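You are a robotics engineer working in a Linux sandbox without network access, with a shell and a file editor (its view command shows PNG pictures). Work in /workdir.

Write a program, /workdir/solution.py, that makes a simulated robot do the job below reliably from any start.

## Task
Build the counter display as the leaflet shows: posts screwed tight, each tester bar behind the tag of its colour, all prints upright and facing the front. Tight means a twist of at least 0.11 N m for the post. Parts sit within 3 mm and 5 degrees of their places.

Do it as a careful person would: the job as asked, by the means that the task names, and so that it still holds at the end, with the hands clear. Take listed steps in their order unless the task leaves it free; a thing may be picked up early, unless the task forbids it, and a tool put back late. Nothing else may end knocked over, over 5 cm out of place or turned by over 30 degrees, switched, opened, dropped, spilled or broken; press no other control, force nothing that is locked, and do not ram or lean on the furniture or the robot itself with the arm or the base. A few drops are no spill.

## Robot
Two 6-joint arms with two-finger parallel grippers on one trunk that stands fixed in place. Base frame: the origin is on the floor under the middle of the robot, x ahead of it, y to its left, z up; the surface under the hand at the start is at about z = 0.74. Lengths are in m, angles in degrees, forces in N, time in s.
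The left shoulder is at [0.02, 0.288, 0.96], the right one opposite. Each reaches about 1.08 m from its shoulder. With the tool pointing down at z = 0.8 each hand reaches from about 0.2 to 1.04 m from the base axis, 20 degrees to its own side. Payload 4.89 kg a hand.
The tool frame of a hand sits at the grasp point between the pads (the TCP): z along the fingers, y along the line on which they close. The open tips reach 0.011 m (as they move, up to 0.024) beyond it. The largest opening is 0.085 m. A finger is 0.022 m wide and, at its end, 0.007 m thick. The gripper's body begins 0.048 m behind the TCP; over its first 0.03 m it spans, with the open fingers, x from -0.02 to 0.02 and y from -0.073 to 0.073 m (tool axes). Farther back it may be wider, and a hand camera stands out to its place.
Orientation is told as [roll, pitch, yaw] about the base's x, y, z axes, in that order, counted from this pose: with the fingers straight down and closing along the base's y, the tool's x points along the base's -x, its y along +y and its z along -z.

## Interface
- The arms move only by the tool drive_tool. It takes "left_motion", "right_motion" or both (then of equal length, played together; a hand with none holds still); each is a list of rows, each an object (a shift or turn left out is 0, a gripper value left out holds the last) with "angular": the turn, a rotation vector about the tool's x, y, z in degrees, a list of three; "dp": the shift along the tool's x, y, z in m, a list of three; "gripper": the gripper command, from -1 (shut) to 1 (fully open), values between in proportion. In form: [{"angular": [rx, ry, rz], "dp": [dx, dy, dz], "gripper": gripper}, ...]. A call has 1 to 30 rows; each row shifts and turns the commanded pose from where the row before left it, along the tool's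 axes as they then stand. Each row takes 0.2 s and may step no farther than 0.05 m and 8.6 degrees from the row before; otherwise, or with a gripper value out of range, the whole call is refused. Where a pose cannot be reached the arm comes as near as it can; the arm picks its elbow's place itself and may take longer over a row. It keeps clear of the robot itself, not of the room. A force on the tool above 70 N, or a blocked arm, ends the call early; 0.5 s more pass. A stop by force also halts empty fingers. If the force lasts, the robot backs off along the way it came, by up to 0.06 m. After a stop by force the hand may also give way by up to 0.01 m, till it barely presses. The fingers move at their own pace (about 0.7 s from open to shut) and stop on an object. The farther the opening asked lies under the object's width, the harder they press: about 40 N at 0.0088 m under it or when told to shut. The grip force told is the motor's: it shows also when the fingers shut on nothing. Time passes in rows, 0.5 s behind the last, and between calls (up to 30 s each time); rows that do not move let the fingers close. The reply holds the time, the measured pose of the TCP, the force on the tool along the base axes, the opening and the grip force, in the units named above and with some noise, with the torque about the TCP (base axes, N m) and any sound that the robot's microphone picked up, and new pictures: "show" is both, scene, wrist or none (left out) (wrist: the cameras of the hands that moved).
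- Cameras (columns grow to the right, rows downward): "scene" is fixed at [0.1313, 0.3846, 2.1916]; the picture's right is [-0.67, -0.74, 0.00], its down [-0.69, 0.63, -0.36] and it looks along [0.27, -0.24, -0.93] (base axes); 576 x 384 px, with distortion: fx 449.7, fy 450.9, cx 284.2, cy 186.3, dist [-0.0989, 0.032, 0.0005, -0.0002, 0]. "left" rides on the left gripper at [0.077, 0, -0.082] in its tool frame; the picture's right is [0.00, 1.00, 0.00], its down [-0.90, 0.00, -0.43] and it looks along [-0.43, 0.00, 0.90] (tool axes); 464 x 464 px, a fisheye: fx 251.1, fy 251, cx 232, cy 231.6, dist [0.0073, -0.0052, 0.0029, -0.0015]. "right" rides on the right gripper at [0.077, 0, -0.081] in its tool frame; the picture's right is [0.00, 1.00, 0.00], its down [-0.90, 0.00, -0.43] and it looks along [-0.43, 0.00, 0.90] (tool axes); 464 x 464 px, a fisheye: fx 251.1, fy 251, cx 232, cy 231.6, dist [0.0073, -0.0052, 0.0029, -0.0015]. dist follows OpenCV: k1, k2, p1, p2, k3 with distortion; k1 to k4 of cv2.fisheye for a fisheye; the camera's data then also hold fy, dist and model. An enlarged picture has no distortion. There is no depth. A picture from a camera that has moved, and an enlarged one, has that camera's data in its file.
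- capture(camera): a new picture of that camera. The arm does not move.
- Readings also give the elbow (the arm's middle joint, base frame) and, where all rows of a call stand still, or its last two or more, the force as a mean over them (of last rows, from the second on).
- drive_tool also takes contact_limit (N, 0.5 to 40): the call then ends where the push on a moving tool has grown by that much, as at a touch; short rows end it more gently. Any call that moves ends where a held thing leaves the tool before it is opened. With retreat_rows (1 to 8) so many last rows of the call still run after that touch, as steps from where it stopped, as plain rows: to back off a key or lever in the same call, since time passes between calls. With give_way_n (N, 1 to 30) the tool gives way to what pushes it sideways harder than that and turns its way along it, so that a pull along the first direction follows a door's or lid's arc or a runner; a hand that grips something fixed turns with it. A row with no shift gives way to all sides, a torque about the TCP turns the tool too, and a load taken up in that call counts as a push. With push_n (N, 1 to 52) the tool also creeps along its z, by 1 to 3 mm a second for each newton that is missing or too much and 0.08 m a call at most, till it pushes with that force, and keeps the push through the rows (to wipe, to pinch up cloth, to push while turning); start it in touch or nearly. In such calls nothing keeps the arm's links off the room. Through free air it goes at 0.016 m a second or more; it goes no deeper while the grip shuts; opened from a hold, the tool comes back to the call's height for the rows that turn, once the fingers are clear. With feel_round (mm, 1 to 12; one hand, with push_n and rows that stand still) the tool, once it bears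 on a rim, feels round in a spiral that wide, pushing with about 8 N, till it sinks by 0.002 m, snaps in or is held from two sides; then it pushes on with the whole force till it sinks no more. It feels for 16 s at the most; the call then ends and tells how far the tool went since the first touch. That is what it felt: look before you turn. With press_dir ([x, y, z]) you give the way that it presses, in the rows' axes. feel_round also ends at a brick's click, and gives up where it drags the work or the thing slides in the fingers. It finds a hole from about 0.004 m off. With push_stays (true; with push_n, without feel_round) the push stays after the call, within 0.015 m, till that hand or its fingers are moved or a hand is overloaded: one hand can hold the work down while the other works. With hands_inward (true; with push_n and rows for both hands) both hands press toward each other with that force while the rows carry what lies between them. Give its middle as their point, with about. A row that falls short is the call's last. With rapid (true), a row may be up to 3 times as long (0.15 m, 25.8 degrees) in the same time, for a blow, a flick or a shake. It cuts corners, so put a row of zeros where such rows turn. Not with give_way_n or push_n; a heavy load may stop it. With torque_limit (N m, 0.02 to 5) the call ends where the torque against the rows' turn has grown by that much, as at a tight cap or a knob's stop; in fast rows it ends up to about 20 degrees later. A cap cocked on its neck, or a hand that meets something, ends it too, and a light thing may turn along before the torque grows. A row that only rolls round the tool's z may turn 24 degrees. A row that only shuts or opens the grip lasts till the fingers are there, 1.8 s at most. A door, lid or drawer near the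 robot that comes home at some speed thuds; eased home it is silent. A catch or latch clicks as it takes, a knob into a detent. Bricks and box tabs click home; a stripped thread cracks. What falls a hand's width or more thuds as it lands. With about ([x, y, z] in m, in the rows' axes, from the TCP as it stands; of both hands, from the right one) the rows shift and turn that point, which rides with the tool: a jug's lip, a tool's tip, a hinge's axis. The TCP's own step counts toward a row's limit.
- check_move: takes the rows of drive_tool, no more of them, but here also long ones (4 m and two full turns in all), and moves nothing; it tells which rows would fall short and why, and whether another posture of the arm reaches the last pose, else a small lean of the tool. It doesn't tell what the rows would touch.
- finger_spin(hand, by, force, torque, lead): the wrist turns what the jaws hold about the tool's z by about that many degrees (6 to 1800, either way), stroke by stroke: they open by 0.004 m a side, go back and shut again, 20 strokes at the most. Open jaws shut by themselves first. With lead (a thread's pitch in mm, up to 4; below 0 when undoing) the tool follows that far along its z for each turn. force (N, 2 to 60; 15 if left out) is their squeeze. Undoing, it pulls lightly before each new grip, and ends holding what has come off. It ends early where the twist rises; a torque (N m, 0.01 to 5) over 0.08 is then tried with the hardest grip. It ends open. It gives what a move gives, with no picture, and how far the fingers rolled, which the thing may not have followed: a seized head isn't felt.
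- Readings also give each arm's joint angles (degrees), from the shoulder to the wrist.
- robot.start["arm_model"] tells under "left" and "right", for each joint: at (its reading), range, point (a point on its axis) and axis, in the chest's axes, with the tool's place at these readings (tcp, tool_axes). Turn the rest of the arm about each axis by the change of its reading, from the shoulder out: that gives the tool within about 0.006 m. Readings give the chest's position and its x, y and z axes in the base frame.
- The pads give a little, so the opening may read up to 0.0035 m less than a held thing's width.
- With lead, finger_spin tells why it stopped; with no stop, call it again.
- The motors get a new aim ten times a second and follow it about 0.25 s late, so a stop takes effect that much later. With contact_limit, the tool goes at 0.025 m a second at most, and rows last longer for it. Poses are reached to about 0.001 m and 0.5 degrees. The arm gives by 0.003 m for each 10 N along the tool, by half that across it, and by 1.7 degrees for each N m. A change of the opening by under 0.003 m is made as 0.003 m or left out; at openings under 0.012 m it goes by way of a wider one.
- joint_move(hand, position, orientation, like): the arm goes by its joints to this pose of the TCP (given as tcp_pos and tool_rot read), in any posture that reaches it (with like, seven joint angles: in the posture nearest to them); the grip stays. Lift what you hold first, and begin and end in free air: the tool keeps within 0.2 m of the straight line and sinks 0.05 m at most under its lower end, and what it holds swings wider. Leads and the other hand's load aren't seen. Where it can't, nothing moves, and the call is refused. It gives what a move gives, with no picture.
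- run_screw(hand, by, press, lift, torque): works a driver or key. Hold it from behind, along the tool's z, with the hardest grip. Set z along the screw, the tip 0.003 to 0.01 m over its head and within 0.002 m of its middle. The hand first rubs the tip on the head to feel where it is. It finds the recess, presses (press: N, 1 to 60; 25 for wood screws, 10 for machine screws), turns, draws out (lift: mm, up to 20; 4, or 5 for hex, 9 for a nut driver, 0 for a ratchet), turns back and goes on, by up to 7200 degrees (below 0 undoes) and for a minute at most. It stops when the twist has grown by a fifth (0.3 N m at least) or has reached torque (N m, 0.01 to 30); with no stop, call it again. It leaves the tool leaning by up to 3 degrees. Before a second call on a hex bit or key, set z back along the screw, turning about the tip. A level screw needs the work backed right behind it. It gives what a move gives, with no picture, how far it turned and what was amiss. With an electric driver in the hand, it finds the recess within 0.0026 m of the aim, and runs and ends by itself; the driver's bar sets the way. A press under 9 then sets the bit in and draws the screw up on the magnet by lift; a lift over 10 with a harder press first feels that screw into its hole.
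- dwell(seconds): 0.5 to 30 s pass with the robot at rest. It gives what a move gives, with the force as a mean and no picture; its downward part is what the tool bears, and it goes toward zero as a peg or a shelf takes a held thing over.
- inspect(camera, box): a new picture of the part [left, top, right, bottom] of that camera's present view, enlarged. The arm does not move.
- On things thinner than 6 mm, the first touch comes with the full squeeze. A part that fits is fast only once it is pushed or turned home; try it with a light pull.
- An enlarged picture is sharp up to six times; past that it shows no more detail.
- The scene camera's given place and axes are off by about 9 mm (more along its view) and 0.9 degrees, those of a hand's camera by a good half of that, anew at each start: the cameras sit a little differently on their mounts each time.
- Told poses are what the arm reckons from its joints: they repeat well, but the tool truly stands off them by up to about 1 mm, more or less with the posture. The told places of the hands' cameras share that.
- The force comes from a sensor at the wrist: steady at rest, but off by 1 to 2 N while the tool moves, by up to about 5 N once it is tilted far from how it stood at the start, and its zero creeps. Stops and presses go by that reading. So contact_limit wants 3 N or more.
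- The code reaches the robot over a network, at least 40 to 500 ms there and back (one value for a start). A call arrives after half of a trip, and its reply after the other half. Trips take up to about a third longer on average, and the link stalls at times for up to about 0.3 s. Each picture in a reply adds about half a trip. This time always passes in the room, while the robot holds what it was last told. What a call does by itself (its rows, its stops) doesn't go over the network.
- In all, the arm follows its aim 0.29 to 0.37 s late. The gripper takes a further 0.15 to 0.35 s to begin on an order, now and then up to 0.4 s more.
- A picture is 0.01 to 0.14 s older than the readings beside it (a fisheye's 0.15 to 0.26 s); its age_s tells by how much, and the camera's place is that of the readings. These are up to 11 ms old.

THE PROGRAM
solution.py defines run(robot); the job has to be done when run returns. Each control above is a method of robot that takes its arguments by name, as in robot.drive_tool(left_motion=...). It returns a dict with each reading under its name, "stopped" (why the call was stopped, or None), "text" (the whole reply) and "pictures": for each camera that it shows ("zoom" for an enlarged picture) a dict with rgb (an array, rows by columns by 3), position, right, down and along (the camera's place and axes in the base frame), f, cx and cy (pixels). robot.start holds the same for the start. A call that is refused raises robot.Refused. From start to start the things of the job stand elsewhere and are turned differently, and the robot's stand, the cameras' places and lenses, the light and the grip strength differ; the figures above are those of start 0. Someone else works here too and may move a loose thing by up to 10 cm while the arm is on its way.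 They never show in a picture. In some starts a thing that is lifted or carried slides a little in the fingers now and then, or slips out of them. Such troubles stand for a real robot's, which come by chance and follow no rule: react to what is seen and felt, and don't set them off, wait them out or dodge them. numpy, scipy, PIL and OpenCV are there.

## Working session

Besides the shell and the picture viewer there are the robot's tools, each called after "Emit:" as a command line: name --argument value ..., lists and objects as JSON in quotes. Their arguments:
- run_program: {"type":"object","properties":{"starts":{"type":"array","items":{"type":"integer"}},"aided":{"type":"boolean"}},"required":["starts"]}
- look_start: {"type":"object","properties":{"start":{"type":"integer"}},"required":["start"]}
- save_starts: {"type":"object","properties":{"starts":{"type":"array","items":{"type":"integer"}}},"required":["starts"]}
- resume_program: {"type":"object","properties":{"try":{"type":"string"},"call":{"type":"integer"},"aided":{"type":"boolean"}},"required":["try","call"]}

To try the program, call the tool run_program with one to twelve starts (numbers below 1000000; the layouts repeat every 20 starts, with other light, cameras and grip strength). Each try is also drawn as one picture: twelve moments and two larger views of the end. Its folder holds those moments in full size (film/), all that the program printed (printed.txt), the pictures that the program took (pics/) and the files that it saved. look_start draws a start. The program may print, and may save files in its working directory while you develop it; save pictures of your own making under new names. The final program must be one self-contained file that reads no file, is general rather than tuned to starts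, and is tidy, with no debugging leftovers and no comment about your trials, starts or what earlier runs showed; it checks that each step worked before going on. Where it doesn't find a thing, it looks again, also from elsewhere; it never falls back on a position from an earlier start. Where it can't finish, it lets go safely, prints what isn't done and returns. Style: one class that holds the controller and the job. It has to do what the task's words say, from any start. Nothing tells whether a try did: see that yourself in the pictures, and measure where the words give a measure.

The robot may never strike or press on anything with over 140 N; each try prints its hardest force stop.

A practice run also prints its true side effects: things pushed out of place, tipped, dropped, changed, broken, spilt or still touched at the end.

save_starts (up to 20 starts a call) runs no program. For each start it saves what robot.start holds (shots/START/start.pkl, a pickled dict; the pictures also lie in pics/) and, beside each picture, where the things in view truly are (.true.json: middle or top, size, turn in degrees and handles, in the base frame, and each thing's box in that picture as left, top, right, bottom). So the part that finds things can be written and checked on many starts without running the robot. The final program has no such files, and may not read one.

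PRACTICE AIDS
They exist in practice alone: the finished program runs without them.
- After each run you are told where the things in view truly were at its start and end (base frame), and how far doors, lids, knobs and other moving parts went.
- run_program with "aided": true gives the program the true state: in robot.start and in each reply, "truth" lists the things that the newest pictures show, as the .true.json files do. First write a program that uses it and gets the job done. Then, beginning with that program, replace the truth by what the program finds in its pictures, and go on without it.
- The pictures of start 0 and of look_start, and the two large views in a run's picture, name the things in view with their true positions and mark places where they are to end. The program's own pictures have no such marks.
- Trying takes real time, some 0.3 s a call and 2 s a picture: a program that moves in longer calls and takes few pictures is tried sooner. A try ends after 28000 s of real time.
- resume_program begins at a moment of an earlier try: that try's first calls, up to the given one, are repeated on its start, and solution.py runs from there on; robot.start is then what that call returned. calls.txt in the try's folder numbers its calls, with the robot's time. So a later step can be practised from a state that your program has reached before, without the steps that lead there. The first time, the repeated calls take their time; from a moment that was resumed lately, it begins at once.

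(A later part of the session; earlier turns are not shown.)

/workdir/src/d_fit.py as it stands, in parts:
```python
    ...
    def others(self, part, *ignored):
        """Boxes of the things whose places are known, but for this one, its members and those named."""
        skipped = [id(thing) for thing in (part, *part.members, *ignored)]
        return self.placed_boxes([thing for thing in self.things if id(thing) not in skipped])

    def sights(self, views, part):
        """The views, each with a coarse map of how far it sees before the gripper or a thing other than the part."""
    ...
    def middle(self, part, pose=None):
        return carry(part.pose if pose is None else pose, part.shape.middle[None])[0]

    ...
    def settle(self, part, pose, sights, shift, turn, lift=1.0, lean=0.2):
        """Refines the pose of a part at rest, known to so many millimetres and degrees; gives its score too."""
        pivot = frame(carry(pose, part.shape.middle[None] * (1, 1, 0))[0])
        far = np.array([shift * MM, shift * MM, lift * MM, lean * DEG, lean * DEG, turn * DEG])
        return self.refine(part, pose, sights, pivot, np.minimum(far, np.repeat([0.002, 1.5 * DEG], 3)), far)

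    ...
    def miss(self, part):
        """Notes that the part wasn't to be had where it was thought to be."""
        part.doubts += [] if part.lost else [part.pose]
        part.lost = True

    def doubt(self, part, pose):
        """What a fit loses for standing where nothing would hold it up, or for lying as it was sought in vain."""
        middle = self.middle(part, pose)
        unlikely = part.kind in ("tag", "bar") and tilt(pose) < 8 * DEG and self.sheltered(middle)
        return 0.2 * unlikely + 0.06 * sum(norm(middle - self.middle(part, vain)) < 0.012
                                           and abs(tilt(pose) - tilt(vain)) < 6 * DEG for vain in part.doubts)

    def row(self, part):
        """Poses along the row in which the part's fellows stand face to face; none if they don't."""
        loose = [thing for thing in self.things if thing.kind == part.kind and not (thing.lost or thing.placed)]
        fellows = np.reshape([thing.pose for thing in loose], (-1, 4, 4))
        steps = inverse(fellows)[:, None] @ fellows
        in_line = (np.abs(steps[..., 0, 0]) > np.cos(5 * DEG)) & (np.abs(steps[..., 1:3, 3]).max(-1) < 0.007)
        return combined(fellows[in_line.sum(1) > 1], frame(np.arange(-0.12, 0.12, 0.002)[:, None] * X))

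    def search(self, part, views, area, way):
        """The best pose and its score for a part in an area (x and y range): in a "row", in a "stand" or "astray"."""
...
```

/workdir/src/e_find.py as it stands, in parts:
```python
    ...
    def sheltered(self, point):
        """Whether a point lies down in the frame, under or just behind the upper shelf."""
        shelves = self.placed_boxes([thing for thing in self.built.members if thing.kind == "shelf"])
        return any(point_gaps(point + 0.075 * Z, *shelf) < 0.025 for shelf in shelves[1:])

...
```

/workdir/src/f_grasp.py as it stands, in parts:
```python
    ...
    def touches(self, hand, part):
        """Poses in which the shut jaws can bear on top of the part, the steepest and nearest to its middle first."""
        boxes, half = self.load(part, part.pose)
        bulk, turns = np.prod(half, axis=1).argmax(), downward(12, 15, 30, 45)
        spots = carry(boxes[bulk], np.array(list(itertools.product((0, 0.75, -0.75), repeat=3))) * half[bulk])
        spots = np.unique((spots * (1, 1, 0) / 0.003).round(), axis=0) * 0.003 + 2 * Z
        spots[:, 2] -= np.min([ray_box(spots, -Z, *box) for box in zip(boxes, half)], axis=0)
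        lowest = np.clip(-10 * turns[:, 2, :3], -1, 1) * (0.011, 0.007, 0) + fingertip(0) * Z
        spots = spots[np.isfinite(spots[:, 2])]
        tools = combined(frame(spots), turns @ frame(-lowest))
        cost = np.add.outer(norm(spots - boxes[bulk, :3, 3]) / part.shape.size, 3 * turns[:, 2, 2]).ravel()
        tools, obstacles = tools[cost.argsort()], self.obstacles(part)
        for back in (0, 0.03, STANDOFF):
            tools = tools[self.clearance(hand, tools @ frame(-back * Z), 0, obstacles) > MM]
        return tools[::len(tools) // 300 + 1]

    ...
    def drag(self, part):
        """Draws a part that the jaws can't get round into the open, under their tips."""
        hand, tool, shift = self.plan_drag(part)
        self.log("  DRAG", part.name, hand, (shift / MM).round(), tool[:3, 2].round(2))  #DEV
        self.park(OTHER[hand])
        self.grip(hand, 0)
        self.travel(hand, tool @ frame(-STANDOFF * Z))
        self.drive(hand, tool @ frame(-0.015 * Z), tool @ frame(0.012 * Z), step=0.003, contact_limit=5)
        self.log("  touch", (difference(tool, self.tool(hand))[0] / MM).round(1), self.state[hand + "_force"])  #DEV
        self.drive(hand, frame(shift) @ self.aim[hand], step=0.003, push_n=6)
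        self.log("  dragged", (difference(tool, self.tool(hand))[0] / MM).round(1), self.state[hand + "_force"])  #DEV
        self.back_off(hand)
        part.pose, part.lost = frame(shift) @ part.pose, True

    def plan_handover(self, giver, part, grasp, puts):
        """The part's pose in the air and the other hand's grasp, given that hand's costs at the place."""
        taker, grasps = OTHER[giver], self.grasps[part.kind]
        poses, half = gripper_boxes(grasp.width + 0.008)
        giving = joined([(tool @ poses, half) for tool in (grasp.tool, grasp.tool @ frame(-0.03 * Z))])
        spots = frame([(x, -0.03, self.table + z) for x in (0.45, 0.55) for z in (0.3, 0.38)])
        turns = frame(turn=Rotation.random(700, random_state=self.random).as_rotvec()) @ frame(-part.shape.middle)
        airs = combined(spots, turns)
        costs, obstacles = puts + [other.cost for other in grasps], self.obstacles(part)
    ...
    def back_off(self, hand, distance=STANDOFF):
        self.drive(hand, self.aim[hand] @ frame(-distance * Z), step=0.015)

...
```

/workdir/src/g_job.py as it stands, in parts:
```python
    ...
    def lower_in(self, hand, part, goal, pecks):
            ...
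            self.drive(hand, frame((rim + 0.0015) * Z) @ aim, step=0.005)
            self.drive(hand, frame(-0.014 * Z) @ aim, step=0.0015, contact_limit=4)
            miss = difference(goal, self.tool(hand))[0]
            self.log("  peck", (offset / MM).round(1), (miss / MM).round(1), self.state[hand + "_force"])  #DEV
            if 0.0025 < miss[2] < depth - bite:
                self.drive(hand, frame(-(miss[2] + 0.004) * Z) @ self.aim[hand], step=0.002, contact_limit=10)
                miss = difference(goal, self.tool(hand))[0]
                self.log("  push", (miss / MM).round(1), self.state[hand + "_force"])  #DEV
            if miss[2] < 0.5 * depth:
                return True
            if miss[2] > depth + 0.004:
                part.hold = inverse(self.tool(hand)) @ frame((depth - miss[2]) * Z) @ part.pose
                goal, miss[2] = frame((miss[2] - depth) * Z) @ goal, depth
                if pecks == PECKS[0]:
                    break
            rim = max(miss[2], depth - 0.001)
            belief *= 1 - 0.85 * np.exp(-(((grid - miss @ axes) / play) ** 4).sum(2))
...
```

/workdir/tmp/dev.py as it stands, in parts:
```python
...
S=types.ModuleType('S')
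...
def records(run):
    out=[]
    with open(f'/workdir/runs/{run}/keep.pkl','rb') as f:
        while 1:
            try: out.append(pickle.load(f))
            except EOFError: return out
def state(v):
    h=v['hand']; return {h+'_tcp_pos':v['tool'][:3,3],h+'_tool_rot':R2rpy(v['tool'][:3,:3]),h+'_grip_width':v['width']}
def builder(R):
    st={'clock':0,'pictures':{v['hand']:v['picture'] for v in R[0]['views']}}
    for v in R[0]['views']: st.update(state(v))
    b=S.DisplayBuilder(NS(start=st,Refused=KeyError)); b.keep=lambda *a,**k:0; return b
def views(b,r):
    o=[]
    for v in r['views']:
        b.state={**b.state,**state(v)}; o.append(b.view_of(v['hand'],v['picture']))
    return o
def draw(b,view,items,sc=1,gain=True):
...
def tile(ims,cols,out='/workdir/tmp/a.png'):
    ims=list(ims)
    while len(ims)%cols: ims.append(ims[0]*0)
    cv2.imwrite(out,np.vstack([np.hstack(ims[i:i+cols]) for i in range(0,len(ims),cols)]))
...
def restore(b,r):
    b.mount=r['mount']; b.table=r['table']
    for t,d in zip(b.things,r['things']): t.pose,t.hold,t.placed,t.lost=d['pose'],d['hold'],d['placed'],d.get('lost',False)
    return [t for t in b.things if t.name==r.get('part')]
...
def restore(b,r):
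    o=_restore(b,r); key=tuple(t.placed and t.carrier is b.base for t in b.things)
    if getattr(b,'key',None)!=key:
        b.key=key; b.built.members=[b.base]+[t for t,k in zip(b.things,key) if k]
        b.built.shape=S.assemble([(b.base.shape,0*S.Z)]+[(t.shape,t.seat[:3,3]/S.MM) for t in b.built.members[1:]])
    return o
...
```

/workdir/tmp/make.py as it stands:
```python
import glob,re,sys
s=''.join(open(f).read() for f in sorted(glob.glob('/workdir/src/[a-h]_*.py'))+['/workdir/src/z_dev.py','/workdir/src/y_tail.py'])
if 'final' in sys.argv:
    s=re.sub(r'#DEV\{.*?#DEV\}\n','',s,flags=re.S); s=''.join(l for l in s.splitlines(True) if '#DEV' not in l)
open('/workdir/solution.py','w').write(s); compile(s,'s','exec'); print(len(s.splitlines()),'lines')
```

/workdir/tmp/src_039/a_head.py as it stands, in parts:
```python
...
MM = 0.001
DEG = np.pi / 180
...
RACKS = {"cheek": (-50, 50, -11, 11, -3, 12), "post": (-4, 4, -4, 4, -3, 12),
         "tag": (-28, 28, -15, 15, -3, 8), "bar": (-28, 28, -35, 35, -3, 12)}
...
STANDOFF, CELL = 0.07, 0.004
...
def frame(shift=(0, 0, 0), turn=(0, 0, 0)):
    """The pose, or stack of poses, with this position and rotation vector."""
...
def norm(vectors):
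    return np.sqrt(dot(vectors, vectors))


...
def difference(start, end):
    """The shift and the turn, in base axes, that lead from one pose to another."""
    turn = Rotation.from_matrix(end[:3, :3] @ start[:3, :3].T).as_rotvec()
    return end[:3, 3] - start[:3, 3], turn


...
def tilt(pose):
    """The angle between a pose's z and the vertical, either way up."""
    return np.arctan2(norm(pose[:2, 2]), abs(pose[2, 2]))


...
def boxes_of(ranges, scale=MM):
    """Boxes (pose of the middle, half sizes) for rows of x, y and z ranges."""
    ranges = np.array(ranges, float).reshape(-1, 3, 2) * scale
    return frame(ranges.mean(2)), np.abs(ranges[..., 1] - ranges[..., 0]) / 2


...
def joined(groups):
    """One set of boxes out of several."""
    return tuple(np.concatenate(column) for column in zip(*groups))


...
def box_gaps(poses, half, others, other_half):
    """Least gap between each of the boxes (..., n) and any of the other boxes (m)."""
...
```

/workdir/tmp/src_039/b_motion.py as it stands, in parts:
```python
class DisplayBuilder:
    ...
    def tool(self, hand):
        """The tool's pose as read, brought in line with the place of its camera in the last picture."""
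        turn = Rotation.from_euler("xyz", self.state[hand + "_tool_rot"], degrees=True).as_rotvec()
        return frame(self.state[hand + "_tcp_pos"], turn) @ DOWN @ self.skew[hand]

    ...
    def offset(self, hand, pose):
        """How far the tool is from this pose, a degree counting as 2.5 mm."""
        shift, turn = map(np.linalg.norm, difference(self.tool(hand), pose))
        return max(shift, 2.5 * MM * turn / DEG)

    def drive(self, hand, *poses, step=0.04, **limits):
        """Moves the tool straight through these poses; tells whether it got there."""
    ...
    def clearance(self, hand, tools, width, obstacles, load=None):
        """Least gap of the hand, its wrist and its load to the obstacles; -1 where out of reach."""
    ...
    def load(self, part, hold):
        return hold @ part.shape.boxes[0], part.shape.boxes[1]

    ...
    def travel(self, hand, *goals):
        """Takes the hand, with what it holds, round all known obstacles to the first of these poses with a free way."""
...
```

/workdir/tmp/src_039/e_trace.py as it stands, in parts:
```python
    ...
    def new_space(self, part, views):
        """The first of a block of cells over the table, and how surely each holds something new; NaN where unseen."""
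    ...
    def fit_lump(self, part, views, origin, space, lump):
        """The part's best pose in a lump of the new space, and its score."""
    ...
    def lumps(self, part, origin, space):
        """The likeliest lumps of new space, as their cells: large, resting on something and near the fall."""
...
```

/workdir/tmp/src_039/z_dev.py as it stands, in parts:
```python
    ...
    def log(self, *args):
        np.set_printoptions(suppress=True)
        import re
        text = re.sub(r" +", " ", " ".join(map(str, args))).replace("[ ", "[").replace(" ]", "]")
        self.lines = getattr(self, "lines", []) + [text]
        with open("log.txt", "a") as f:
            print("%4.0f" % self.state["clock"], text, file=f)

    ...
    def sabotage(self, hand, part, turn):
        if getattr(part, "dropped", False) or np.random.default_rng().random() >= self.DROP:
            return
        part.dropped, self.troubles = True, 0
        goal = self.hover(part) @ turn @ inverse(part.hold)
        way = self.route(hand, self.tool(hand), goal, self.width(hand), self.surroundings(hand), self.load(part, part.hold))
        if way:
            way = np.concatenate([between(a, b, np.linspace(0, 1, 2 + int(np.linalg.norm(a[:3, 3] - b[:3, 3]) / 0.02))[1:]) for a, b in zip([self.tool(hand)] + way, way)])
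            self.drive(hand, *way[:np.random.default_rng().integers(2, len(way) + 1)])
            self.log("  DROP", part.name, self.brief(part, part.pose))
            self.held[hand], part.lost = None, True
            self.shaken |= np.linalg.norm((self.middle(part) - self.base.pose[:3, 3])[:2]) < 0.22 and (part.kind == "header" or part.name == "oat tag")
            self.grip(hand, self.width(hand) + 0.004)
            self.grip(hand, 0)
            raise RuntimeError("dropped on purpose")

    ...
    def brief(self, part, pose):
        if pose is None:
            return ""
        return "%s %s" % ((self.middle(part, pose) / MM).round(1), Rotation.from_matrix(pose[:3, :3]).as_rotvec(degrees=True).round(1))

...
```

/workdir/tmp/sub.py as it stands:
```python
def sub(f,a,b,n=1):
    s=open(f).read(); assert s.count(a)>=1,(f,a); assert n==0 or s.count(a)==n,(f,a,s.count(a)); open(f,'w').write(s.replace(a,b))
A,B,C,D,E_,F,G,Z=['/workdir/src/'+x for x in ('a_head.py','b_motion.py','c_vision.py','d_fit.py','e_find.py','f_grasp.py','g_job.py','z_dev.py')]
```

```bash
cd /workdir; cut -c1-170 runs/040_start248/log.txt | head -90
```

```text
1346  unmoved 360 1.0
1379  trace rose bar 0.15 1483 [675.1 -11.1 819.9] [3.8 7.4 1.] 
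1411  trace rose bar 0.05 1707 [493.3 -53.1 958.6] [-10. 34.6 -0.3] 
1447  trace rose bar 0.25 194 [718.8 -16.6 805.7] [84.1 48.2 -33.] 
1447  print rose bar [-0.18 -0.28 -0.26 -0.18]
1447  DRAG rose bar left [85. 85. 0.] [0.18 -0.18 -0.97]
1487  touch [1.1 -2.6 -11.2] [0.4, 0.3, 0.4]
1497  !stop left [-0.015 0.013 0.074] [-0.001 -0.001 -0.001] [0.8522, 0.077, 0.7783] [-10.7, -10.6, 1.1]
1497  dragged [101.8 69.7 -85.9] [-0.1, -0.5, 0.1]
1499  TROUBLE no hand could take the rose bar where it lay
1529  unmoved 360 1.0
1561  trace rose bar 0.14 5729 [716.4 7.4 835.9] [-7.4 68.7 -2.2] 
1596  trace rose bar 0.10 1634 [468.7 -47.7 967.7] [176. 33.5 7.6] 
1636  trace rose bar 0.11 330 [729.9 -72.1 818.1] [-61.6 -71.3 -75.8] 
1676  search rose bar row 0.14 [453.2 -171.6 780.9] [0. -0. 4.2]
1700  closer rose bar 0.09 [515.8 -183.9 783.6] [0.1 -0.1 0.]
1700  search rose bar stand 0.00 
1700  search rose bar astray 0.38 [736.5 15.4 773.1] [2.1 90. -2.1]
1737  closer rose bar 0.34 [735.8 10. 771.4] [-0.9 89.9 0.9]
1737  print rose bar [-1.22 -0.82 -1.02 -0.77]
1758  DRAG rose bar left [49. 49. 0.] [-0. -0.26 -0.97]
1774  touch [-0.9 -0.5 -4.1] [0.7, -0.2, 1.1]
1779  dragged [49.3 47.6 -4.1] [-0.4, -2.3, 7.6]
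1782  TROUBLE no hand could take the rose bar where it lay
1805  unmoved 95 0.95
1827  trace rose bar 0.38 4163 [782.2 62.8 769.2] [-120.3 12.5 122.2] 
1827  print rose bar [-2.94 -2.53 -3.07 -4.21]
1827  DRAG rose bar left [45. 0. 0.] [0. 0. -1.]
1858  touch [0.4 -0.7 -1.2] [1.3, -0.6, 1.4]
1862  dragged [45.5 -0.5 -6.] [0.3, -0.2, 0.0]
1865  TROUBLE no hand could take the rose bar where it lay
1889  unmoved 93 1.0
1914  trace rose bar 0.48 4261 [826.4 61.6 754.] [1.1 -89.3 0.6] 
1914  print rose bar [-2.98 -4.94 -3.6 -4.31]
1914  DRAG rose bar right [70. 0. 0.] [0. 0.71 -0.71]
1953  touch [0.5 7.6 -4.5] [0.1, 0.8, 2.8]
1959  !stop right [0.001 -0.022 0.021] [-0.002 -0.005 -0.001] [0.9243, 0.0508, 0.7632] [41.2, -20.4, 22.2]
1959  dragged [69.3 28.9 -26.8] [-2.4, -1.2, 5.1]
1961  TROUBLE no hand could take the rose bar where it lay
1996  unmoved 93 1.0
2021  trace rose bar 0.48 4154 [824.8 62.9 753.6] [0.8 -89.9 0.6] 
2021  print rose bar [-3.27 -4.85 -4.32 -4.42]
2021  DRAG rose bar right [46. -111. 0.] [0. 0.26 -0.97]
2058  touch [-0.1 -0.6 4.7] [0.7, -0.3, 0.7]
2068  !stop right [-0. -0.007 0.008] [-0.002 0.006 -0.] [0.8728, -0.0355, 0.7868] [8.0, 12.9, -59.0]
2068  dragged [46.2 -104.9 -3.9] [-1.1, 2.7, 8.2]
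2070  TROUBLE no hand could take the rose bar where it lay
2100  unmoved 93 1.0
2129  trace rose bar 0.51 6291 [873.1 -32.1 752.7] [1.3 -95. 0.7] 
2129  print rose bar [-2.12 -5.02 -3.79 -5.22]
2129  plan rose bar right cost 10.3 width 0.061 along [-1. 0. 0.] [11. -28. 30.]
2149  follow rose bar 0.58 [-0.1 -0.5 1.] [-1. -0.4 0.2] 
2156  shut right 0.0616 29.5 [0.5, -0.4, 2.1]
2158  hold rose bar 0.51 [-0.7 1.1 -2.2] [-0.8 -0.4 -0.1] 
2166  hold rose bar 0.44 [-1.3 -0.2 0.6] [-0.7 1.1 0.3] 
2187  shut left 0.0212 30.2 [0.1, 1.3, 0.2]
2203  hold rose bar 0.43 [-1.6 -0.2 -1.4] [-0.2 0.9 -0.1] 
2203  follow shelf 0.52 [4.9 -3.1 -1.] [0.2 0.2 1.4] 
2207  hold rose bar 0.41 [-0.4 0.2 0.1] [-0.2 0.2 -0.] 
2207  follow shelf 0.49 [-0.1 0.2 0.] [0. -0. -0.1] 
2216  peck [0. 0.] [-0.4 -0.2 6.] [0.3, -0.7, 1.2]
2217  push [-0.2 -0.2 6.] [0.7, -0.7, 1.6]
2223  peck [0.6 0.] [1. 0.4 5.7] [0.3, -1.4, 0.8]
2224  push [1.2 0.4 5.7] [0.8, -1.2, 1.0]
2237  follow shelf 0.62 [-0.4 -0.1 -0.2] [0. -0.1 -0.] 
2237  seated rose bar 0.18 0.31 [-0.9 -3.2 7.2] [7.3 -0.4 0.2] 
2243  follow shelf 0.56 [-0.2 -0.5 -0.] [-0. 0. 0.] 
2243  seated rose bar 0.43 0.38 [-0.1 3.1 11.6] [0.5 -0.8 0.2] 
2247  follow shelf 0.62 [-0.4 -0.6 -0.2] [0.1 -0.1 0.1] 
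2247  seated rose bar 0.30 0.29 [-0.1 3.2 6.9] [-3. 0.6 1.5] 
2247  print rose bar [-0.86 -3.69 -2.82 -4.42]
```

```bash
cd /workdir/tmp; cat > t89.py <<'EOF'
import glob,re,collections,numpy as np
acc=collections.defaultdict(list); multi=[]
for f in sorted(glob.glob('/workdir/runs/03[3-8]_*/log.txt')):
    L=open(f).read().splitlines(); last=None; seq=[]
    for i,l in enumerate(L):
        m=re.search(r'peck \[.*?\] \[(.*?)\]',l) or re.search(r' push \[(.*?)\]',l)
        if m: last=float(m.group(1).split()[2])
        m=re.search(r'seated (?:\w+ )?(tag|bar|cheek|post|shelf|header) ([\d.]+) ([\d.]+)',l)
        if m:
            seq.append((float(m.group(2)),float(m.group(3)))); kind=m.group(1)
            nxt=[x for x in L[i+1:i+4] if 'follow' not in x][:1]
            if not nxt or 'seated' not in nxt[0] or (len(seq)==1 and seq[0][0]>max(.33,seq[0][1]+.03)) or (len(seq)==2 and np.mean(seq,0)[0]>max(.33,np.mean(seq,0)[1])) or len(seq)==3:
                bad=any("doesn't sit" in x for x in L[i+1:i+3])
                if last is not None: acc[kind].append((last,bad))
                if len(seq)==3: multi.append((f.split('/')[-2],l[:4],kind,last,np.mean(seq,0).round(2),bad,l.split('|')[-1][:30] if '|' in l else ''))
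                seq=[]; last=None
for k,v in acc.items():
    a=np.array([x for x,b in v if not b]); print(k,len(a),np.sort(a)[[0,1,2,len(a)//2,-8,-7,-6,-5,-4,-3,-2,-1]],'bad',[x for x,b in v if b])
for m in multi: print(*m)
EOF
python t89.py
```

```text
cheek 70 [-0.5 -0.2 -0.2  0.7  1.5  1.6  1.6  1.6  1.7  1.7  1.8  1.9] bad []
post 67 [-2.  -1.8 -1.6 -0.8 -0.3 -0.3 -0.3 -0.3 -0.3  0.1  1.9  3. ] bad []
shelf 66 [-0.9 -0.8 -0.6  0.1  0.5  0.5  0.6  0.7  1.   1.   1.5  3.2] bad [1.0]
tag 125 [-1.8 -1.7 -1.6 -0.8 -0.1  0.  -0.   0.1  0.4  0.6  0.6  0.7] bad [-9.4, -0.8, -1.2]
bar 121 [-1.9 -1.8 -1.7 -0.   1.1  1.2  1.3  1.5  1.6  1.7  2.5  4. ] bad [3.2, 5.6, 4.9, -0.3, 5.7]
header 29 [-3.4 -3.2 -3.  -1.1 -0.5 -0.2  0.1  0.1  0.2  0.3  0.4  0.5] bad [-0.6]
033_start178 1544 header -0.6 [0.54 0.7 ] True 
034_start198 4225 bar 3.2 [0.38 0.46] True  err [1.5 -1.2 -2.4] y-90.0 t9
034_start203 3238 bar None [0.19 0.41] False  err [-4.9 -2.1 0.9] y-90.0 t7
034_start206 1139 post None [0.39 0.56] False  err [1.2 1. -0.1] y-8.0 t0
034_start206 1182 post None [0.39 0.48] False  err [-0.3 1.8 -0.5] y-10.0 t0
034_start206 3083 bar 5.6 [0.36 0.47] True  err [-0.2 -11.4 -5.4] y-92.0 
034_start206 3134 bar 4.9 [0.34 0.46] True  err [-0.9 -7.8 -6.5] y-92.0 t
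034_start211 2280 tag -9.4 [0.28 0.61] True  err [0.6 -0.3 -3.3] y-90.0 t1
037_start228  780 post -1.8 [0.57 0.45] False  err [-1.3 -1.2 1.] y154.0 t0
037_start228 1205 post None [0.6 0.6] False  err [-0.9 -0.4 -0.] y16.0 t0
037_start228 3427 bar -0.2 [0.37 0.32] False  err [-0.4 -1. 2.4] y-90.0 t90
037_start236 1921 shelf 1.0 [0.18 0.25] True  err [-0.2 -0.6 1.] y90.0 t0
037_start238 2451 bar 5.7 [0.32 0.39] True  err [-0.4 -8.6 -4.4] y-91.0 t
037_start238 2585 bar 4.0 [0.39 0.36] False  err [0. 2.8 -4.2] y-90.0 t90
037_start238 2663 bar None [0.28 0.39] False  err [0.1 4.6 -4.7] y-90.0 t90
```

```bash
cd /workdir/tmp; cat > e13.py <<'EOF'
from sub import *
s=open(F).read()
a=s.index('        self.travel(hand, tool @ frame(-STANDOFF * Z))\n        self.drive(hand, tool @ frame(-0.015 * Z), tool @ frame(0.012'); b=s.index('    def plan_handover(')
s=s[:a]+'''        over = frame(0.006 * Z) @ tool
        self.travel(hand, over @ frame(-STANDOFF * Z))
        self.drive(hand, over @ frame(-0.015 * Z), over, frame(-0.012 * Z) @ tool, step=0.003, contact_limit=5)
        self.log("  touch", (difference(tool, self.tool(hand))[0] / MM).round(1), self.state[hand + "_force"], self.state["stopped"])  #DEV
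        if self.state["stopped"] and self.offset(hand, tool) < 0.012:
            down = -self.aim[hand][2, :3]
            self.drive(hand, frame(shift) @ self.aim[hand], step=0.003, push_n=6, press_dir=down.tolist())
            self.log("  dragged", (difference(tool, self.tool(hand))[0] / MM).round(1), self.state[hand + "_force"])  #DEV
            part.pose, part.lost = frame(shift) @ part.pose, True
        self.drive(hand, frame(0.006 * Z) @ self.aim[hand], step=0.003)
        self.back_off(hand)

'''+s[b:]
open(F,'w').write(s)
sub(F,'''        for back in (0, 0.03, STANDOFF):
            tools = tools[self.clearance(hand, tools @ frame(-back * Z), 0, obstacles) > MM]
''','''        for up, back in ((0, 0), (0.006, 0), (0.006, 0.03), (0.006, STANDOFF)):
            tools = tools[self.clearance(hand, frame(up * Z) @ tools @ frame(-back * Z), 0, obstacles) > MM]
''')
sub(G,"if miss[2] < 0.5 * depth:","if miss[2] < 0.0033:")
sub(Z,"self.drive(hand, *way[:np.random.default_rng().integers(2, len(way) + 1)])","self.drive(hand, *way[:np.random.default_rng().integers(int(0.62 * len(way)), len(way) + 1)])")
sub(Z,'''if getattr(part, "dropped", False) or''','''if getattr(part, "dropped", False) or part.kind not in ("tag", "bar", "header") or''')
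EOF
python e13.py; python mkres.py 038_start248 1330 "rose bar"
```

```text
2026 lines
```

Emit:
resume_program --try "038_start248" --call 405

```text
start 248: the program ran to its end; ended at 2160 s after 251 calls; force stops 0; side effects: none; picture: runs/041_start248/film.png
truly, at the start (base frame, m): stepped cheek middle [0.653, 0.318, 0.801], turned -92.0 degrees; stepped cheek middle [0.652, 0.271, 0.801], turned -92.0 degrees; display shelf middle [0.658, 0.48, 0.757], turned -2.0 degrees; tester soap bar middle [0.599, -0.175, 0.78], turned -90.0 degrees; scent tag middle [0.711, -0.276, 0.763], turned -90.0 degrees; tester soap bar middle [0.711, -0.175, 0.78], turned -90.0 degrees; scent tag middle [0.599, -0.276, 0.763], turned -90.0 degrees; display shelf middle [0.655, 0.392, 0.757], turned -2.0 degrees; tester soap bar middle [0.655, -0.175, 0.78], turned -90.0 degrees; scent tag middle [0.543, -0.276, 0.763], turned -90.0 degrees; tester soap bar middle [0.543, -0.175, 0.78], turned -90.0 degrees; scent tag middle [0.655, -0.276, 0.763], turned -90.0 degrees; header sign middle [0.896, -0.258, 0.749], turned 95.0 degrees; post middle [0.558, -0.343, 0.851], turned 90.0 degrees; post middle [0.638, -0.343, 0.851], turned 90.0 degrees; goods board middle [0.658, -0.235, 0.751], turned -90.0 degrees
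truly, at the end (base frame, m): stepped cheek middle [0.676, -0.049, 0.797], turned -90.0 degrees; stepped cheek middle [0.678, 0.223, 0.797], turned -91.0 degrees; display shelf middle [0.713, 0.086, 0.843], turned -90.0 degrees; tester soap bar middle [0.652, 0.15, 0.81], turned -90.0 degrees; scent tag middle [0.621, 0.15, 0.794], turned -90.0 degrees; tester soap bar middle [0.909, 0.006, 0.75], turned -90.0 degrees; scent tag middle [0.62, 0.022, 0.794], turned -90.0 degrees; display shelf middle [0.64, 0.087, 0.783], turned -90.0 degrees; tester soap bar middle [0.655, -0.175, 0.78], turned -90.0 degrees; scent tag middle [0.694, 0.15, 0.854], turned -90.0 degrees; tester soap bar middle [0.543, -0.175, 0.78], turned -90.0 degrees; scent tag middle [0.693, 0.022, 0.854], turned -90.0 degrees; header sign middle [0.896, -0.258, 0.749], turned 95.0 degrees; post middle [0.779, -0.024, 0.861], turned 155.0 degrees; post middle [0.781, 0.196, 0.861], turned 119.0 degrees
cpu 190 mem 549 pecks 0  TROUBLE no hand could take the rose bar where it lay  !stop left [0.001 0.001 0.013] [0.001 0.006 -0.001] [0.8421, 0.0681, 0.79] [-0.1, 0.3, -179.9]  TROUBLE no hand could take the rose bar where it lay  !stop left [-0. -0.002 0.019] [-0.002 -0. 0.001] [0.8842, 0.0119, 0.7871] [-4.2, 14.6, -150.5]  TROUBLE no hand could take the rose bar where it lay  TROUBLE no hand could take the rose bar where it lay
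```

```bash
cd /workdir; cut -c1-200 runs/041_start248/log.txt | head -90
```

```text
1346  unmoved 360 1.0
1383  trace rose bar 0.18 1426 [704. 5.7 797.8] [32.6 56.1 45.] 
1418  trace rose bar 0.05 1735 [447.6 -41.7 943.] [-0.2 -1.9 9.] 
1457  trace rose bar 0.07 321 [674.5 -168.8 781.8] [62. 20.6 23.9] 
1494  search rose bar row 0.11 [449.1 -168.2 779.1] [-0.1 0.2 7.6]
1494  search rose bar stand 0.00 [743.4 52.6 792.] [-0. -0. 6.9]
1494  search rose bar astray 0.30 [733.3 19. 767.2] [0.9 89.9 -0.9]
1533  closer rose bar 0.37 [732.5 8.1 774.1] [-126.5 1.7 126.5]
1533  print rose bar [-0.41 -0.19 -0.6 -1.45]
1555  DRAG rose bar left [17. 42. 0.] [-0. -0.26 -0.97]
1573  touch [-0.8 0.4 -6.6] [1.2, 0.4, 1.6] stopped in row 2 (left hand): the force on the tool changed by as much as was asked; the commanded pose now lies on the row's line, as far along as the tool
1577  dragged [16.6 40.6 -6.7] [-0.6, -3.0, 8.0]
1581  TROUBLE no hand could take the rose bar where it lay
1604  unmoved 79 0.93
1623  trace rose bar 0.29 2515 [751.7 69.5 768.6] [0.4 91.6 -3.5] 
1657  trace rose bar 0.06 271 [739.6 181.4 925.4] [78.4 -63.7 -50.6] 
1689  trace rose bar 0.10 309 [684.8 203.7 819.3] [144.1 -91.7 -4.1] 
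1689  print rose bar [-1.78 -0.6 -2.02 0.02]
1689  DRAG rose bar left [70. 0. 0.] [0. 0. -1.]
1723  touch [-0.5 -1.7 0.1] [0.1, -0.6, 1.4] stopped in row 30 (left hand): the force on the tool changed by as much as was asked; the commanded pose now lies on the row's line, as far along as the to
1729  !stop left [0.001 0.001 0.013] [0.001 0.006 -0.001] [0.8421, 0.0681, 0.79] [-0.1, 0.3, -179.9]
1729  dragged [69.2 -1.6 -12.7] [0.1, -0.8, 0.9]
1733  TROUBLE no hand could take the rose bar where it lay
1753  unmoved 79 0.96
1774  trace rose bar 0.57 6309 [819.7 60.9 760.3] [0.7 -68.5 1.] 
1774  print rose bar [-1.55 -5.57 -4.22 -5.67]
1774  DRAG rose bar left [85. -85. 0.] [0.18 0.18 -0.97]
1811  touch [-0.1 -0.3 -0.4] [-0.3, -0.8, 1.0] stopped in row 30 (left hand): the force on the tool changed by as much as was asked; the commanded pose now lies on the row's line, as far along as the 
1821  !stop left [-0. -0.002 0.019] [-0.002 -0. 0.001] [0.8842, 0.0119, 0.7871] [-4.2, 14.6, -150.5]
1821  dragged [85.2 -82.8 -18.8] [-2.0, 1.0, 5.5]
1825  TROUBLE no hand could take the rose bar where it lay
1844  unmoved 75 0.97
1859  trace rose bar 0.47 6356 [882.3 5.4 750.3] [-3.7 -107.3 -1.6] 
1859  print rose bar [-1.18 -4.49 -4.29 -4.42]
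1859  DRAG rose bar right [70. 0. 0.] [0.35 0.35 -0.87]
1898  touch [1.1 1.6 -13.5] [-0.3, -0.6, 0.5] None
1902  TROUBLE no hand could take the rose bar where it lay
1934  unmoved 80 0.98
1948  trace rose bar 0.45 6264 [885. 5.7 751.4] [-4.5 -100.9 1.2] 
1948  print rose bar [-2.52 -4.79 -3.9 -4.27]
1948  plan rose bar right cost 11.0 width 0.061 along [-0.87 0.5 0.] [12. -35. 30.]
1976  follow rose bar 0.21 [-0.4 0.5 -0.4] [0.2 -0.4 -0.1] 
2007  unmoved 78 0.98
2021  trace rose bar 0.46 6341 [884.4 7. 752.8] [7.6 -113.5 -6.9] 
2021  print rose bar [-2.9 -5.14 -4.1 -4.8]
2021  DRAG rose bar right [120. 0. 0.] [0.5 0.5 -0.71]
2059  touch [0. 0. -11.1] [-0.6, 0.1, 1.4] None
2063  TROUBLE no hand could take the rose bar where it lay
2093  unmoved 79 0.98
2107  trace rose bar 0.48 6320 [883.8 4.9 753.2] [1.8 -108.2 -1.9] 
2107  print rose bar [-0.91 -4.43 -4.61 -4.48]
2107  DRAG rose bar right [25. 0. 0.] [0. 0.26 -0.97]
2144  touch [2.6 -1.2 -4.4] [0.6, 0.0, 0.6] stopped in row 2 (right hand): the force on the tool changed by as much as was asked; the commanded pose now lies on the row's line, as far along as the too
2147  dragged [27.1 -1.2 -4.6] [-2.3, -0.1, 5.9]
2151  TROUBLE no hand could take the rose bar where it lay
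2151  GIVEN UP rose bar
```

```bash
cd /workdir/tmp; export OMP_NUM_THREADS=1 OPENBLAS_NUM_THREADS=1; grep -l "fit_lump" t*.py; grep -h "trace .* \(bar\|tag\)" ../runs/03[4-7]_*/log.txt | awk '$5>0.23' | grep err | python -c "
import sys,re,numpy as np
from scipy.spatial.transform import Rotation as R
for l in sys.stdin:
    g=re.findall(r'\[(.*?)\]',l); r=R.from_rotvec(np.array(g[1].split(),float),degrees=True).as_matrix()
    off=np.degrees(np.arccos(np.abs(r[2]).max()))
    if off>5: print('%.0f'%off,'tilt %.0f'%np.degrees(np.arccos(r[2,2])),l.strip()[5:])
" | head -60;  grep -h "trace .* \(bar\|tag\)" ../runs/03[4-7]_*/log.txt | awk '$5>0.23' | wc -l
```

```text
t39.py
t49.py
t50.py
t51.py
t59.py
t84.py
7 tilt 7  trace mint bar 0.61 4748 [594.4 134.2 817.4] [-6.6 -0.2 0.6] | err [0.4 -0.8 0.4] y-89.0 t90
28 tilt 28  trace rose bar 0.63 5751 [631.5 -124.7 793.8] [-4.6 -27.6 1.1] | err [0.5 1.3 2.8] y-90.0 t118
13 tilt 99  trace charcoal bar 0.42 3948 [713.3 -190.9 770.] [71.9 82.2 -73.] | err [1.3 1.1 3.] y180.0 t10
11 tilt 11  trace oat bar 0.38 2887 [529.9 -107.6 785.7] [-10.8 0.7 3.] | err [0.9 1.4 -0.3] y-86.0 t89
32 tilt 32  trace charcoal tag 0.41 413 [462.6 -320.9 773.4] [32.3 0.6 0.6] | err [-0.4 0.1 2.4] y-89.0 t32
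10 tilt 100  trace oat tag 0.45 592 [585.4 -297.3 765.2] [-0.2 -100.2 0.1] | err [-0.6 -0.3 0.2] y-90.0 t90
8 tilt 8  trace oat bar 0.48 4218 [491.9 -204.4 787.] [5.2 -5.9 5.4] | err [-0.1 -0.4 1.] y-84.0 t96
14 tilt 14  trace rose bar 0.62 5275 [550.5 -83.6 812.6] [-0.2 13.9 0.3] | err [-0.5 -0.6 1.6] y-90.0 t77
7 tilt 7  trace rose bar 0.60 5417 [547.8 -87.1 812.2] [0.4 -6.9 0.1] | err [2.8 -0.1 2.2] y-90.0 t90
7 tilt 96  trace mint tag 0.59 827 [437.4 -42.1 739.4] [1.3 -95.9 -3.6] | err [-1.6 0.9 -3.6] y-91.0 t90
9 tilt 81  trace rose tag 0.54 108 [501.8 -270.7 765.1] [-2.5 -81.1 -3.7] | err [-0.2 1.3 3.1] y-95.0 t90
28 tilt 28  trace charcoal tag 0.48 350 [507.3 -80.7 764.2] [27.6 1.7 4.4] | err [-0.7 1.3 2.2] y-86.0 t27
14 tilt 102  trace rose bar 0.56 6130 [652.5 -162.3 773.1] [-1.8 102.4 -9.8] | err [-0.5 0.7 2.1] y-94.0 t17
19 tilt 19  trace charcoal bar 0.34 5510 [545.7 -100.9 779.9] [-2.7 -18.6 -20.2] | err [-9.3 8.1 -3.1] y-110.0 t144
21 tilt 111  trace charcoal bar 0.34 19901 [559.1 -122.4 763.8] [-21.2 -109.2 -11.4] | err [-1.9 -0.4 -6.2] y-115.0 t173
20 tilt 73  trace charcoal bar 0.36 19206 [552.8 -114.7 767.7] [-20. -69.9 -9.6] | err [-1.2 1.3 -2.3] y-109.0 t163
33 tilt 123  trace charcoal bar 0.26 14439 [433.7 -172. 752.7] [-1.1 -122.5 0.2] | err [-18.3 1. -27.3] y-91.0 t90
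20 tilt 109  trace charcoal bar 0.24 14113 [436.8 -172.5 764.] [-2.7 -108.8 6.8] | err [-15.2 0.5 -16.] y-91.0 t90
22 tilt 22  trace mint tag 0.54 845 [616.4 -146.7 761.5] [-5.4 -21.1 2.8] | err [0.4 1.3 0.5] y-88.0 t22
6 tilt 84  trace rose tag 0.49 925 [579.9 -284.2 752.8] [-85.5 48.6 95.6] | err [0.9 0.8 1.8] y-150.0 t90
35 tilt 55  trace charcoal tag 0.53 309 [592.7 -60.7 789.6] [1.9 -55.1 -1.2] | err [-0.3 1.3 0.6] y-90.0 t58
8 tilt 8  trace rose bar 0.56 3635 [591.7 -33.7 813.1] [-1.3 7.8 -0.2] | err [-2.3 1.3 3.1] y-90.0 t90
21 tilt 110  trace charcoal bar 0.45 4831 [555.9 -154.2 760.5] [-83.4 80.4 51.] | err [-0.1 1.8 0.5] y0.0 t18
21 tilt 111  trace charcoal bar 0.46 4864 [556.8 -155.4 762.2] [-84.7 83.6 58.5] | err [0.8 0.6 2.2] y0.0 t18
19 tilt 19  trace oat tag 0.45 567 [724.8 -197.8 761.4] [-18.8 1.3 5.5] | err [0.8 0.2 1.4] y-83.0 t19
17 tilt 79  trace charcoal tag 0.56 430 [606.7 -100.9 751.3] [21. -78.5 45.9] | err [-0.3 0.1 1.3] y135.0 t101
19 tilt 87  trace oat tag 0.58 829 [681.1 -232.2 760.1] [6.9 -87.9 -22.1] | err [0.1 -0.2 2.1] y-100.0 t90
24 tilt 91  trace oat tag 0.53 734 [682.1 -233.8 760.7] [26.2 87. 11.7] | err [0.1 -0.8 2.7] y-100.0 t92
40 tilt 140  trace oat tag 0.30 11561 [685.3 -232.9 768.9] [18. 139. 11.2] | err [3.3 0.1 10.9] y-100.0 t91
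29 tilt 151  trace oat tag 0.26 11797 [687.2 -234.4 756.4] [11.8 150.7 -6.6] | err [5.2 -1.4 -1.6] y-100.0 t91
18 tilt 90  trace oat tag 0.71 20137 [682.3 -232.5 760.5] [7.1 -90.7 -21.5] | err [0.3 0.5 2.5] y-100.0 t91
6 tilt 6  trace rose bar 0.54 5177 [646.5 17.2 811.9] [0. -6.3 -0.1] | err [1.5 -0.8 1.9] y-90.0 t90
11 tilt 88  trace charcoal bar 0.35 3836 [731.7 284.2 764.6] [-61.9 75.7 77.2] | err [-0.3 -0.8 -1.4] y-1.0 t9
7 tilt 91  trace charcoal bar 0.36 3228 [746.7 284. 764.6] [-65.6 75.9 73.] | err [-0.3 -1. -0.4] y-1.0 t8
13 tilt 13  trace oat bar 0.41 2103 [565.4 -96. 784.7] [-13.3 0.2 0.4] | err [-0.6 -1. 1.7] y-90.0 t90
26 tilt 69  trace mint bar 0.48 6486 [528.6 -180.8 776.8] [-10.4 -68.4 11.9] | err [0.6 0.2 4.8] y-87.0 t160
16 tilt 16  trace rose bar 0.63 4505 [587.3 -44.1 819.5] [-7.8 -13.7 -0.6] | err [-0.7 -0.1 2.5] y-92.0 t104
12 tilt 78  trace charcoal bar 0.47 8594 [682.6 100.7 864.9] [0.7 78.1 0.4] | err [-0.4 0.7 -0.1] y-90.0 t17
6 tilt 84  trace charcoal bar 0.46 8432 [682.9 98.9 865.5] [-1. 83.8 -0.] | err [-0.1 -0.1 0.5] y-90.0 t14
16 tilt 16  trace oat bar 0.64 8217 [537.6 -177.6 785.8] [4.7 -15.5 3.6] | err [-1.4 0.4 0.8] y-86.0 t106
22 tilt 22  trace oat tag 0.52 333 [647.3 -223.9 771.2] [22.1 -0.2 0.3] | err [0.3 0.1 2.2] y-90.0 t158
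11 tilt 11  trace mint bar 0.56 3963 [599.3 144.6 812.8] [0.6 -10.6 -1.3] | err [4.3 -1.4 2.8] y-91.0 t90
6 tilt 96  trace rose bar 0.48 6385 [493.1 -34.1 753.2] [-0.6 -95.5 0.6] | err [0.1 -0.1 3.2] y-90.0 t180
6 tilt 6  trace rose bar 0.61 3770 [594.5 21.9 817.8] [6.3 0.1 -0.5] | err [0.5 -1.1 0.8] y-91.0 t90
7 tilt 7  trace rose bar 0.64 3661 [594.2 11.2 817.6] [-6.6 0. -0.5] | err [0.2 -0.8 0.6] y-90.0 t90
17 tilt 17  trace oat bar 0.43 2516 [523.6 -110.3 788.5] [-16.9 0.7 1.6] | err [0.6 -0.3 2.5] y-88.0 t90
87
```

```bash
cd /workdir/tmp; export OMP_NUM_THREADS=1 OPENBLAS_NUM_THREADS=1; cat > e14.py <<'EOF'
from sub import *
s=open(D).read()
a=s.index('    def doubt('); b=s.index('    def row(')
s=s[:a]+'''    def unsupported(self, part, pose):
        """Whether a tag or bar stands under the shelf or leans in the open, where nothing would hold it so."""
        if part.kind not in ("tag", "bar"):
            return False
        if tilt(pose) < 8 * DEG:
            return self.sheltered(self.middle(part, pose))
        props = joined(self.others(part) + self.racks)
        return abs(pose[2, 0]) < np.cos(8 * DEG) and box_gaps(*self.load(part, pose), *props).min() > 0.008

    def doubt(self, part, pose):
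        """What a fit loses for lacking support, and for lying where and leaning as the part was sought in vain."""
        vain = sum(norm(self.middle(part, pose) - self.middle(part, tried)) < 0.012
                   and abs(tilt(pose) - tilt(tried)) < 6 * DEG for tried in part.doubts)
        return 0.15 * self.unsupported(part, pose) + 0.06 * vain

'''+s[b:]
open(D,'w').write(s)
EOF
python e14.py; cat > t90.py <<'EOF'
from dev import *
run,first=sys.argv[1],sys.argv[2]
R0=records(first); R=records(run); b=builder(R0); b.log=lambda *a:0; b.error=lambda *a:''
surv=[x for x in R0 if x['name']=='approach'][0]
b.racks=[(d["pose"]@x,h) for d in surv['things'] if d["kind"] in S.RACKS and not d['lost'] for x,h in [S.boxes_of([S.RACKS[d["kind"]]])]]
for i,r in enumerate(R):
    if r['name']!='again' or R[i+1]['name']!='over' or r['part'].split()[-1] not in ('bar','tag') or r['clock']<float(sys.argv[3]): continue
    p=restore(b,r)[0]; b.wood=r['wood']; bf=R[i-1]; p.before=NS(pose=bf['pose'],area=bf['area'],views=views(b,bf)); again=views(b,r); V=views(b,R[i+1])
    origin,space=b.new_space(p,again); L=b.lumps(p,origin,space)
    if not L: continue
    out=[]
    for on in (0,1):
        b.random=np.random.default_rng(1)
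        if not on: b.unsupported=lambda *a:0
        else: del b.unsupported
        pose,s=b.fit_lump(p,V,origin,space,L[0]); out.append('%.2f %s'%(s,b.brief(p,pose)))
    print('%.0f'%r['clock'],p.name,*out,sep=' | ',flush=True)
EOF
python t90.py 041_start248 038_start248 1500
```

```text
1604 | rose bar | 0.23 [751.6  56.9 767.5] [  19.6 -131.3  -26.3] | 0.23 [751.6  56.9 767.5] [  19.6 -131.3  -26.3]
1753 | rose bar | 0.45 [821.   60.5 763.5] [  2.5 -59.3   0.8] | 0.45 [821.   60.5 763.5] [  2.5 -59.3   0.8]
1844 | rose bar | 0.52 [884.6   4.8 751. ] [  -0.5 -108.7   -0.3] | 0.37 [884.6   4.8 751. ] [  -0.5 -108.7   -0.3]
1934 | rose bar | 0.51 [880.6   2.8 755.3] [   8.4 -106.8  -11.1] | 0.36 [880.6   2.8 755.3] [   8.4 -106.8  -11.1]
2007 | rose bar | 0.51 [884.7   6.  751.4] [  -5.9 -107.8    3.8] | 0.36 [884.7   6.  751.4] [  -5.9 -107.8    3.8]
2093 | rose bar | 0.47 [878.8   1.6 761.2] [  12.6 -107.5  -14.2] | 0.32 [878.8   1.6 761.2] [  12.6 -107.5  -14.2]
```

```bash
cd /workdir/tmp; export OMP_NUM_THREADS=1 OPENBLAS_NUM_THREADS=1; cat > t91.py <<'EOF'
from dev import *
R0=records('038_start248'); R=records('041_start248'); b=builder(R0); b.log=print; b.error=lambda *a:''
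ims=[]
for r in R:
    if r['name']!='over' or not any(abs(r['clock']-t)<1.5 for t in (1859,1948,2021,2107)): continue
    restore(b,r); b.wood=r['wood']; p=b.things[12]; V=views(b,r); p.lost=True; sg=b.sights(V,p); out=[]
    for ang in (-90,-108):
        pose=S.frame(turn=ang*S.DEG*S.Y); pose[:3,3]+=np.array([.884,.005,.7505])-b.middle(p,pose)
        fit,s=b.settle(p,pose,sg,1.5,1,1.5,.1); out.append((s,fit,np.round(b.terms,2).ravel()))
        print('%.0f'%r['clock'],'%.2f'%s,b.brief(p,fit),out[-1][2])
    if not ims: ims=[cv2.resize(draw(b,v,[(p,o[1])]),(400,400)) for o in out for v in V]
tile(ims[:8],4)
EOF
python t91.py
```

```text
1859 0.48 [886.6   5.3 750.3] [ -0.7 -90.   -0.7] [0.58 0.57 1.   0.25]
1859 0.61 [884.4   4.9 751.4] [  -0.4 -108.    -0.3] [0.62 0.94 1.   0.26]
1948 0.46 [886.3   5.6 750.9] [ -0.6 -90.   -0.5] [0.56 0.56 1.   0.25]
1948 0.59 [884.5   5.1 751.1] [  -0.4 -108.    -0.3] [0.61 0.92 1.   0.26]
2021 0.46 [886.6   5.7 750.8] [ -0.6 -90.   -0.6] [0.56 0.56 1.   0.25]
2021 0.58 [884.7   5.3 751.1] [  -0.4 -108.    -0.3] [0.6  0.92 1.   0.26]
2107 0.46 [886.6   5.3 750.5] [ -0.7 -89.9  -0.7] [0.56 0.57 1.   0.25]
2107 0.57 [884.4   5.  751.3] [  -0.4 -108.    -0.2] [0.59 0.92 1.   0.26]
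```

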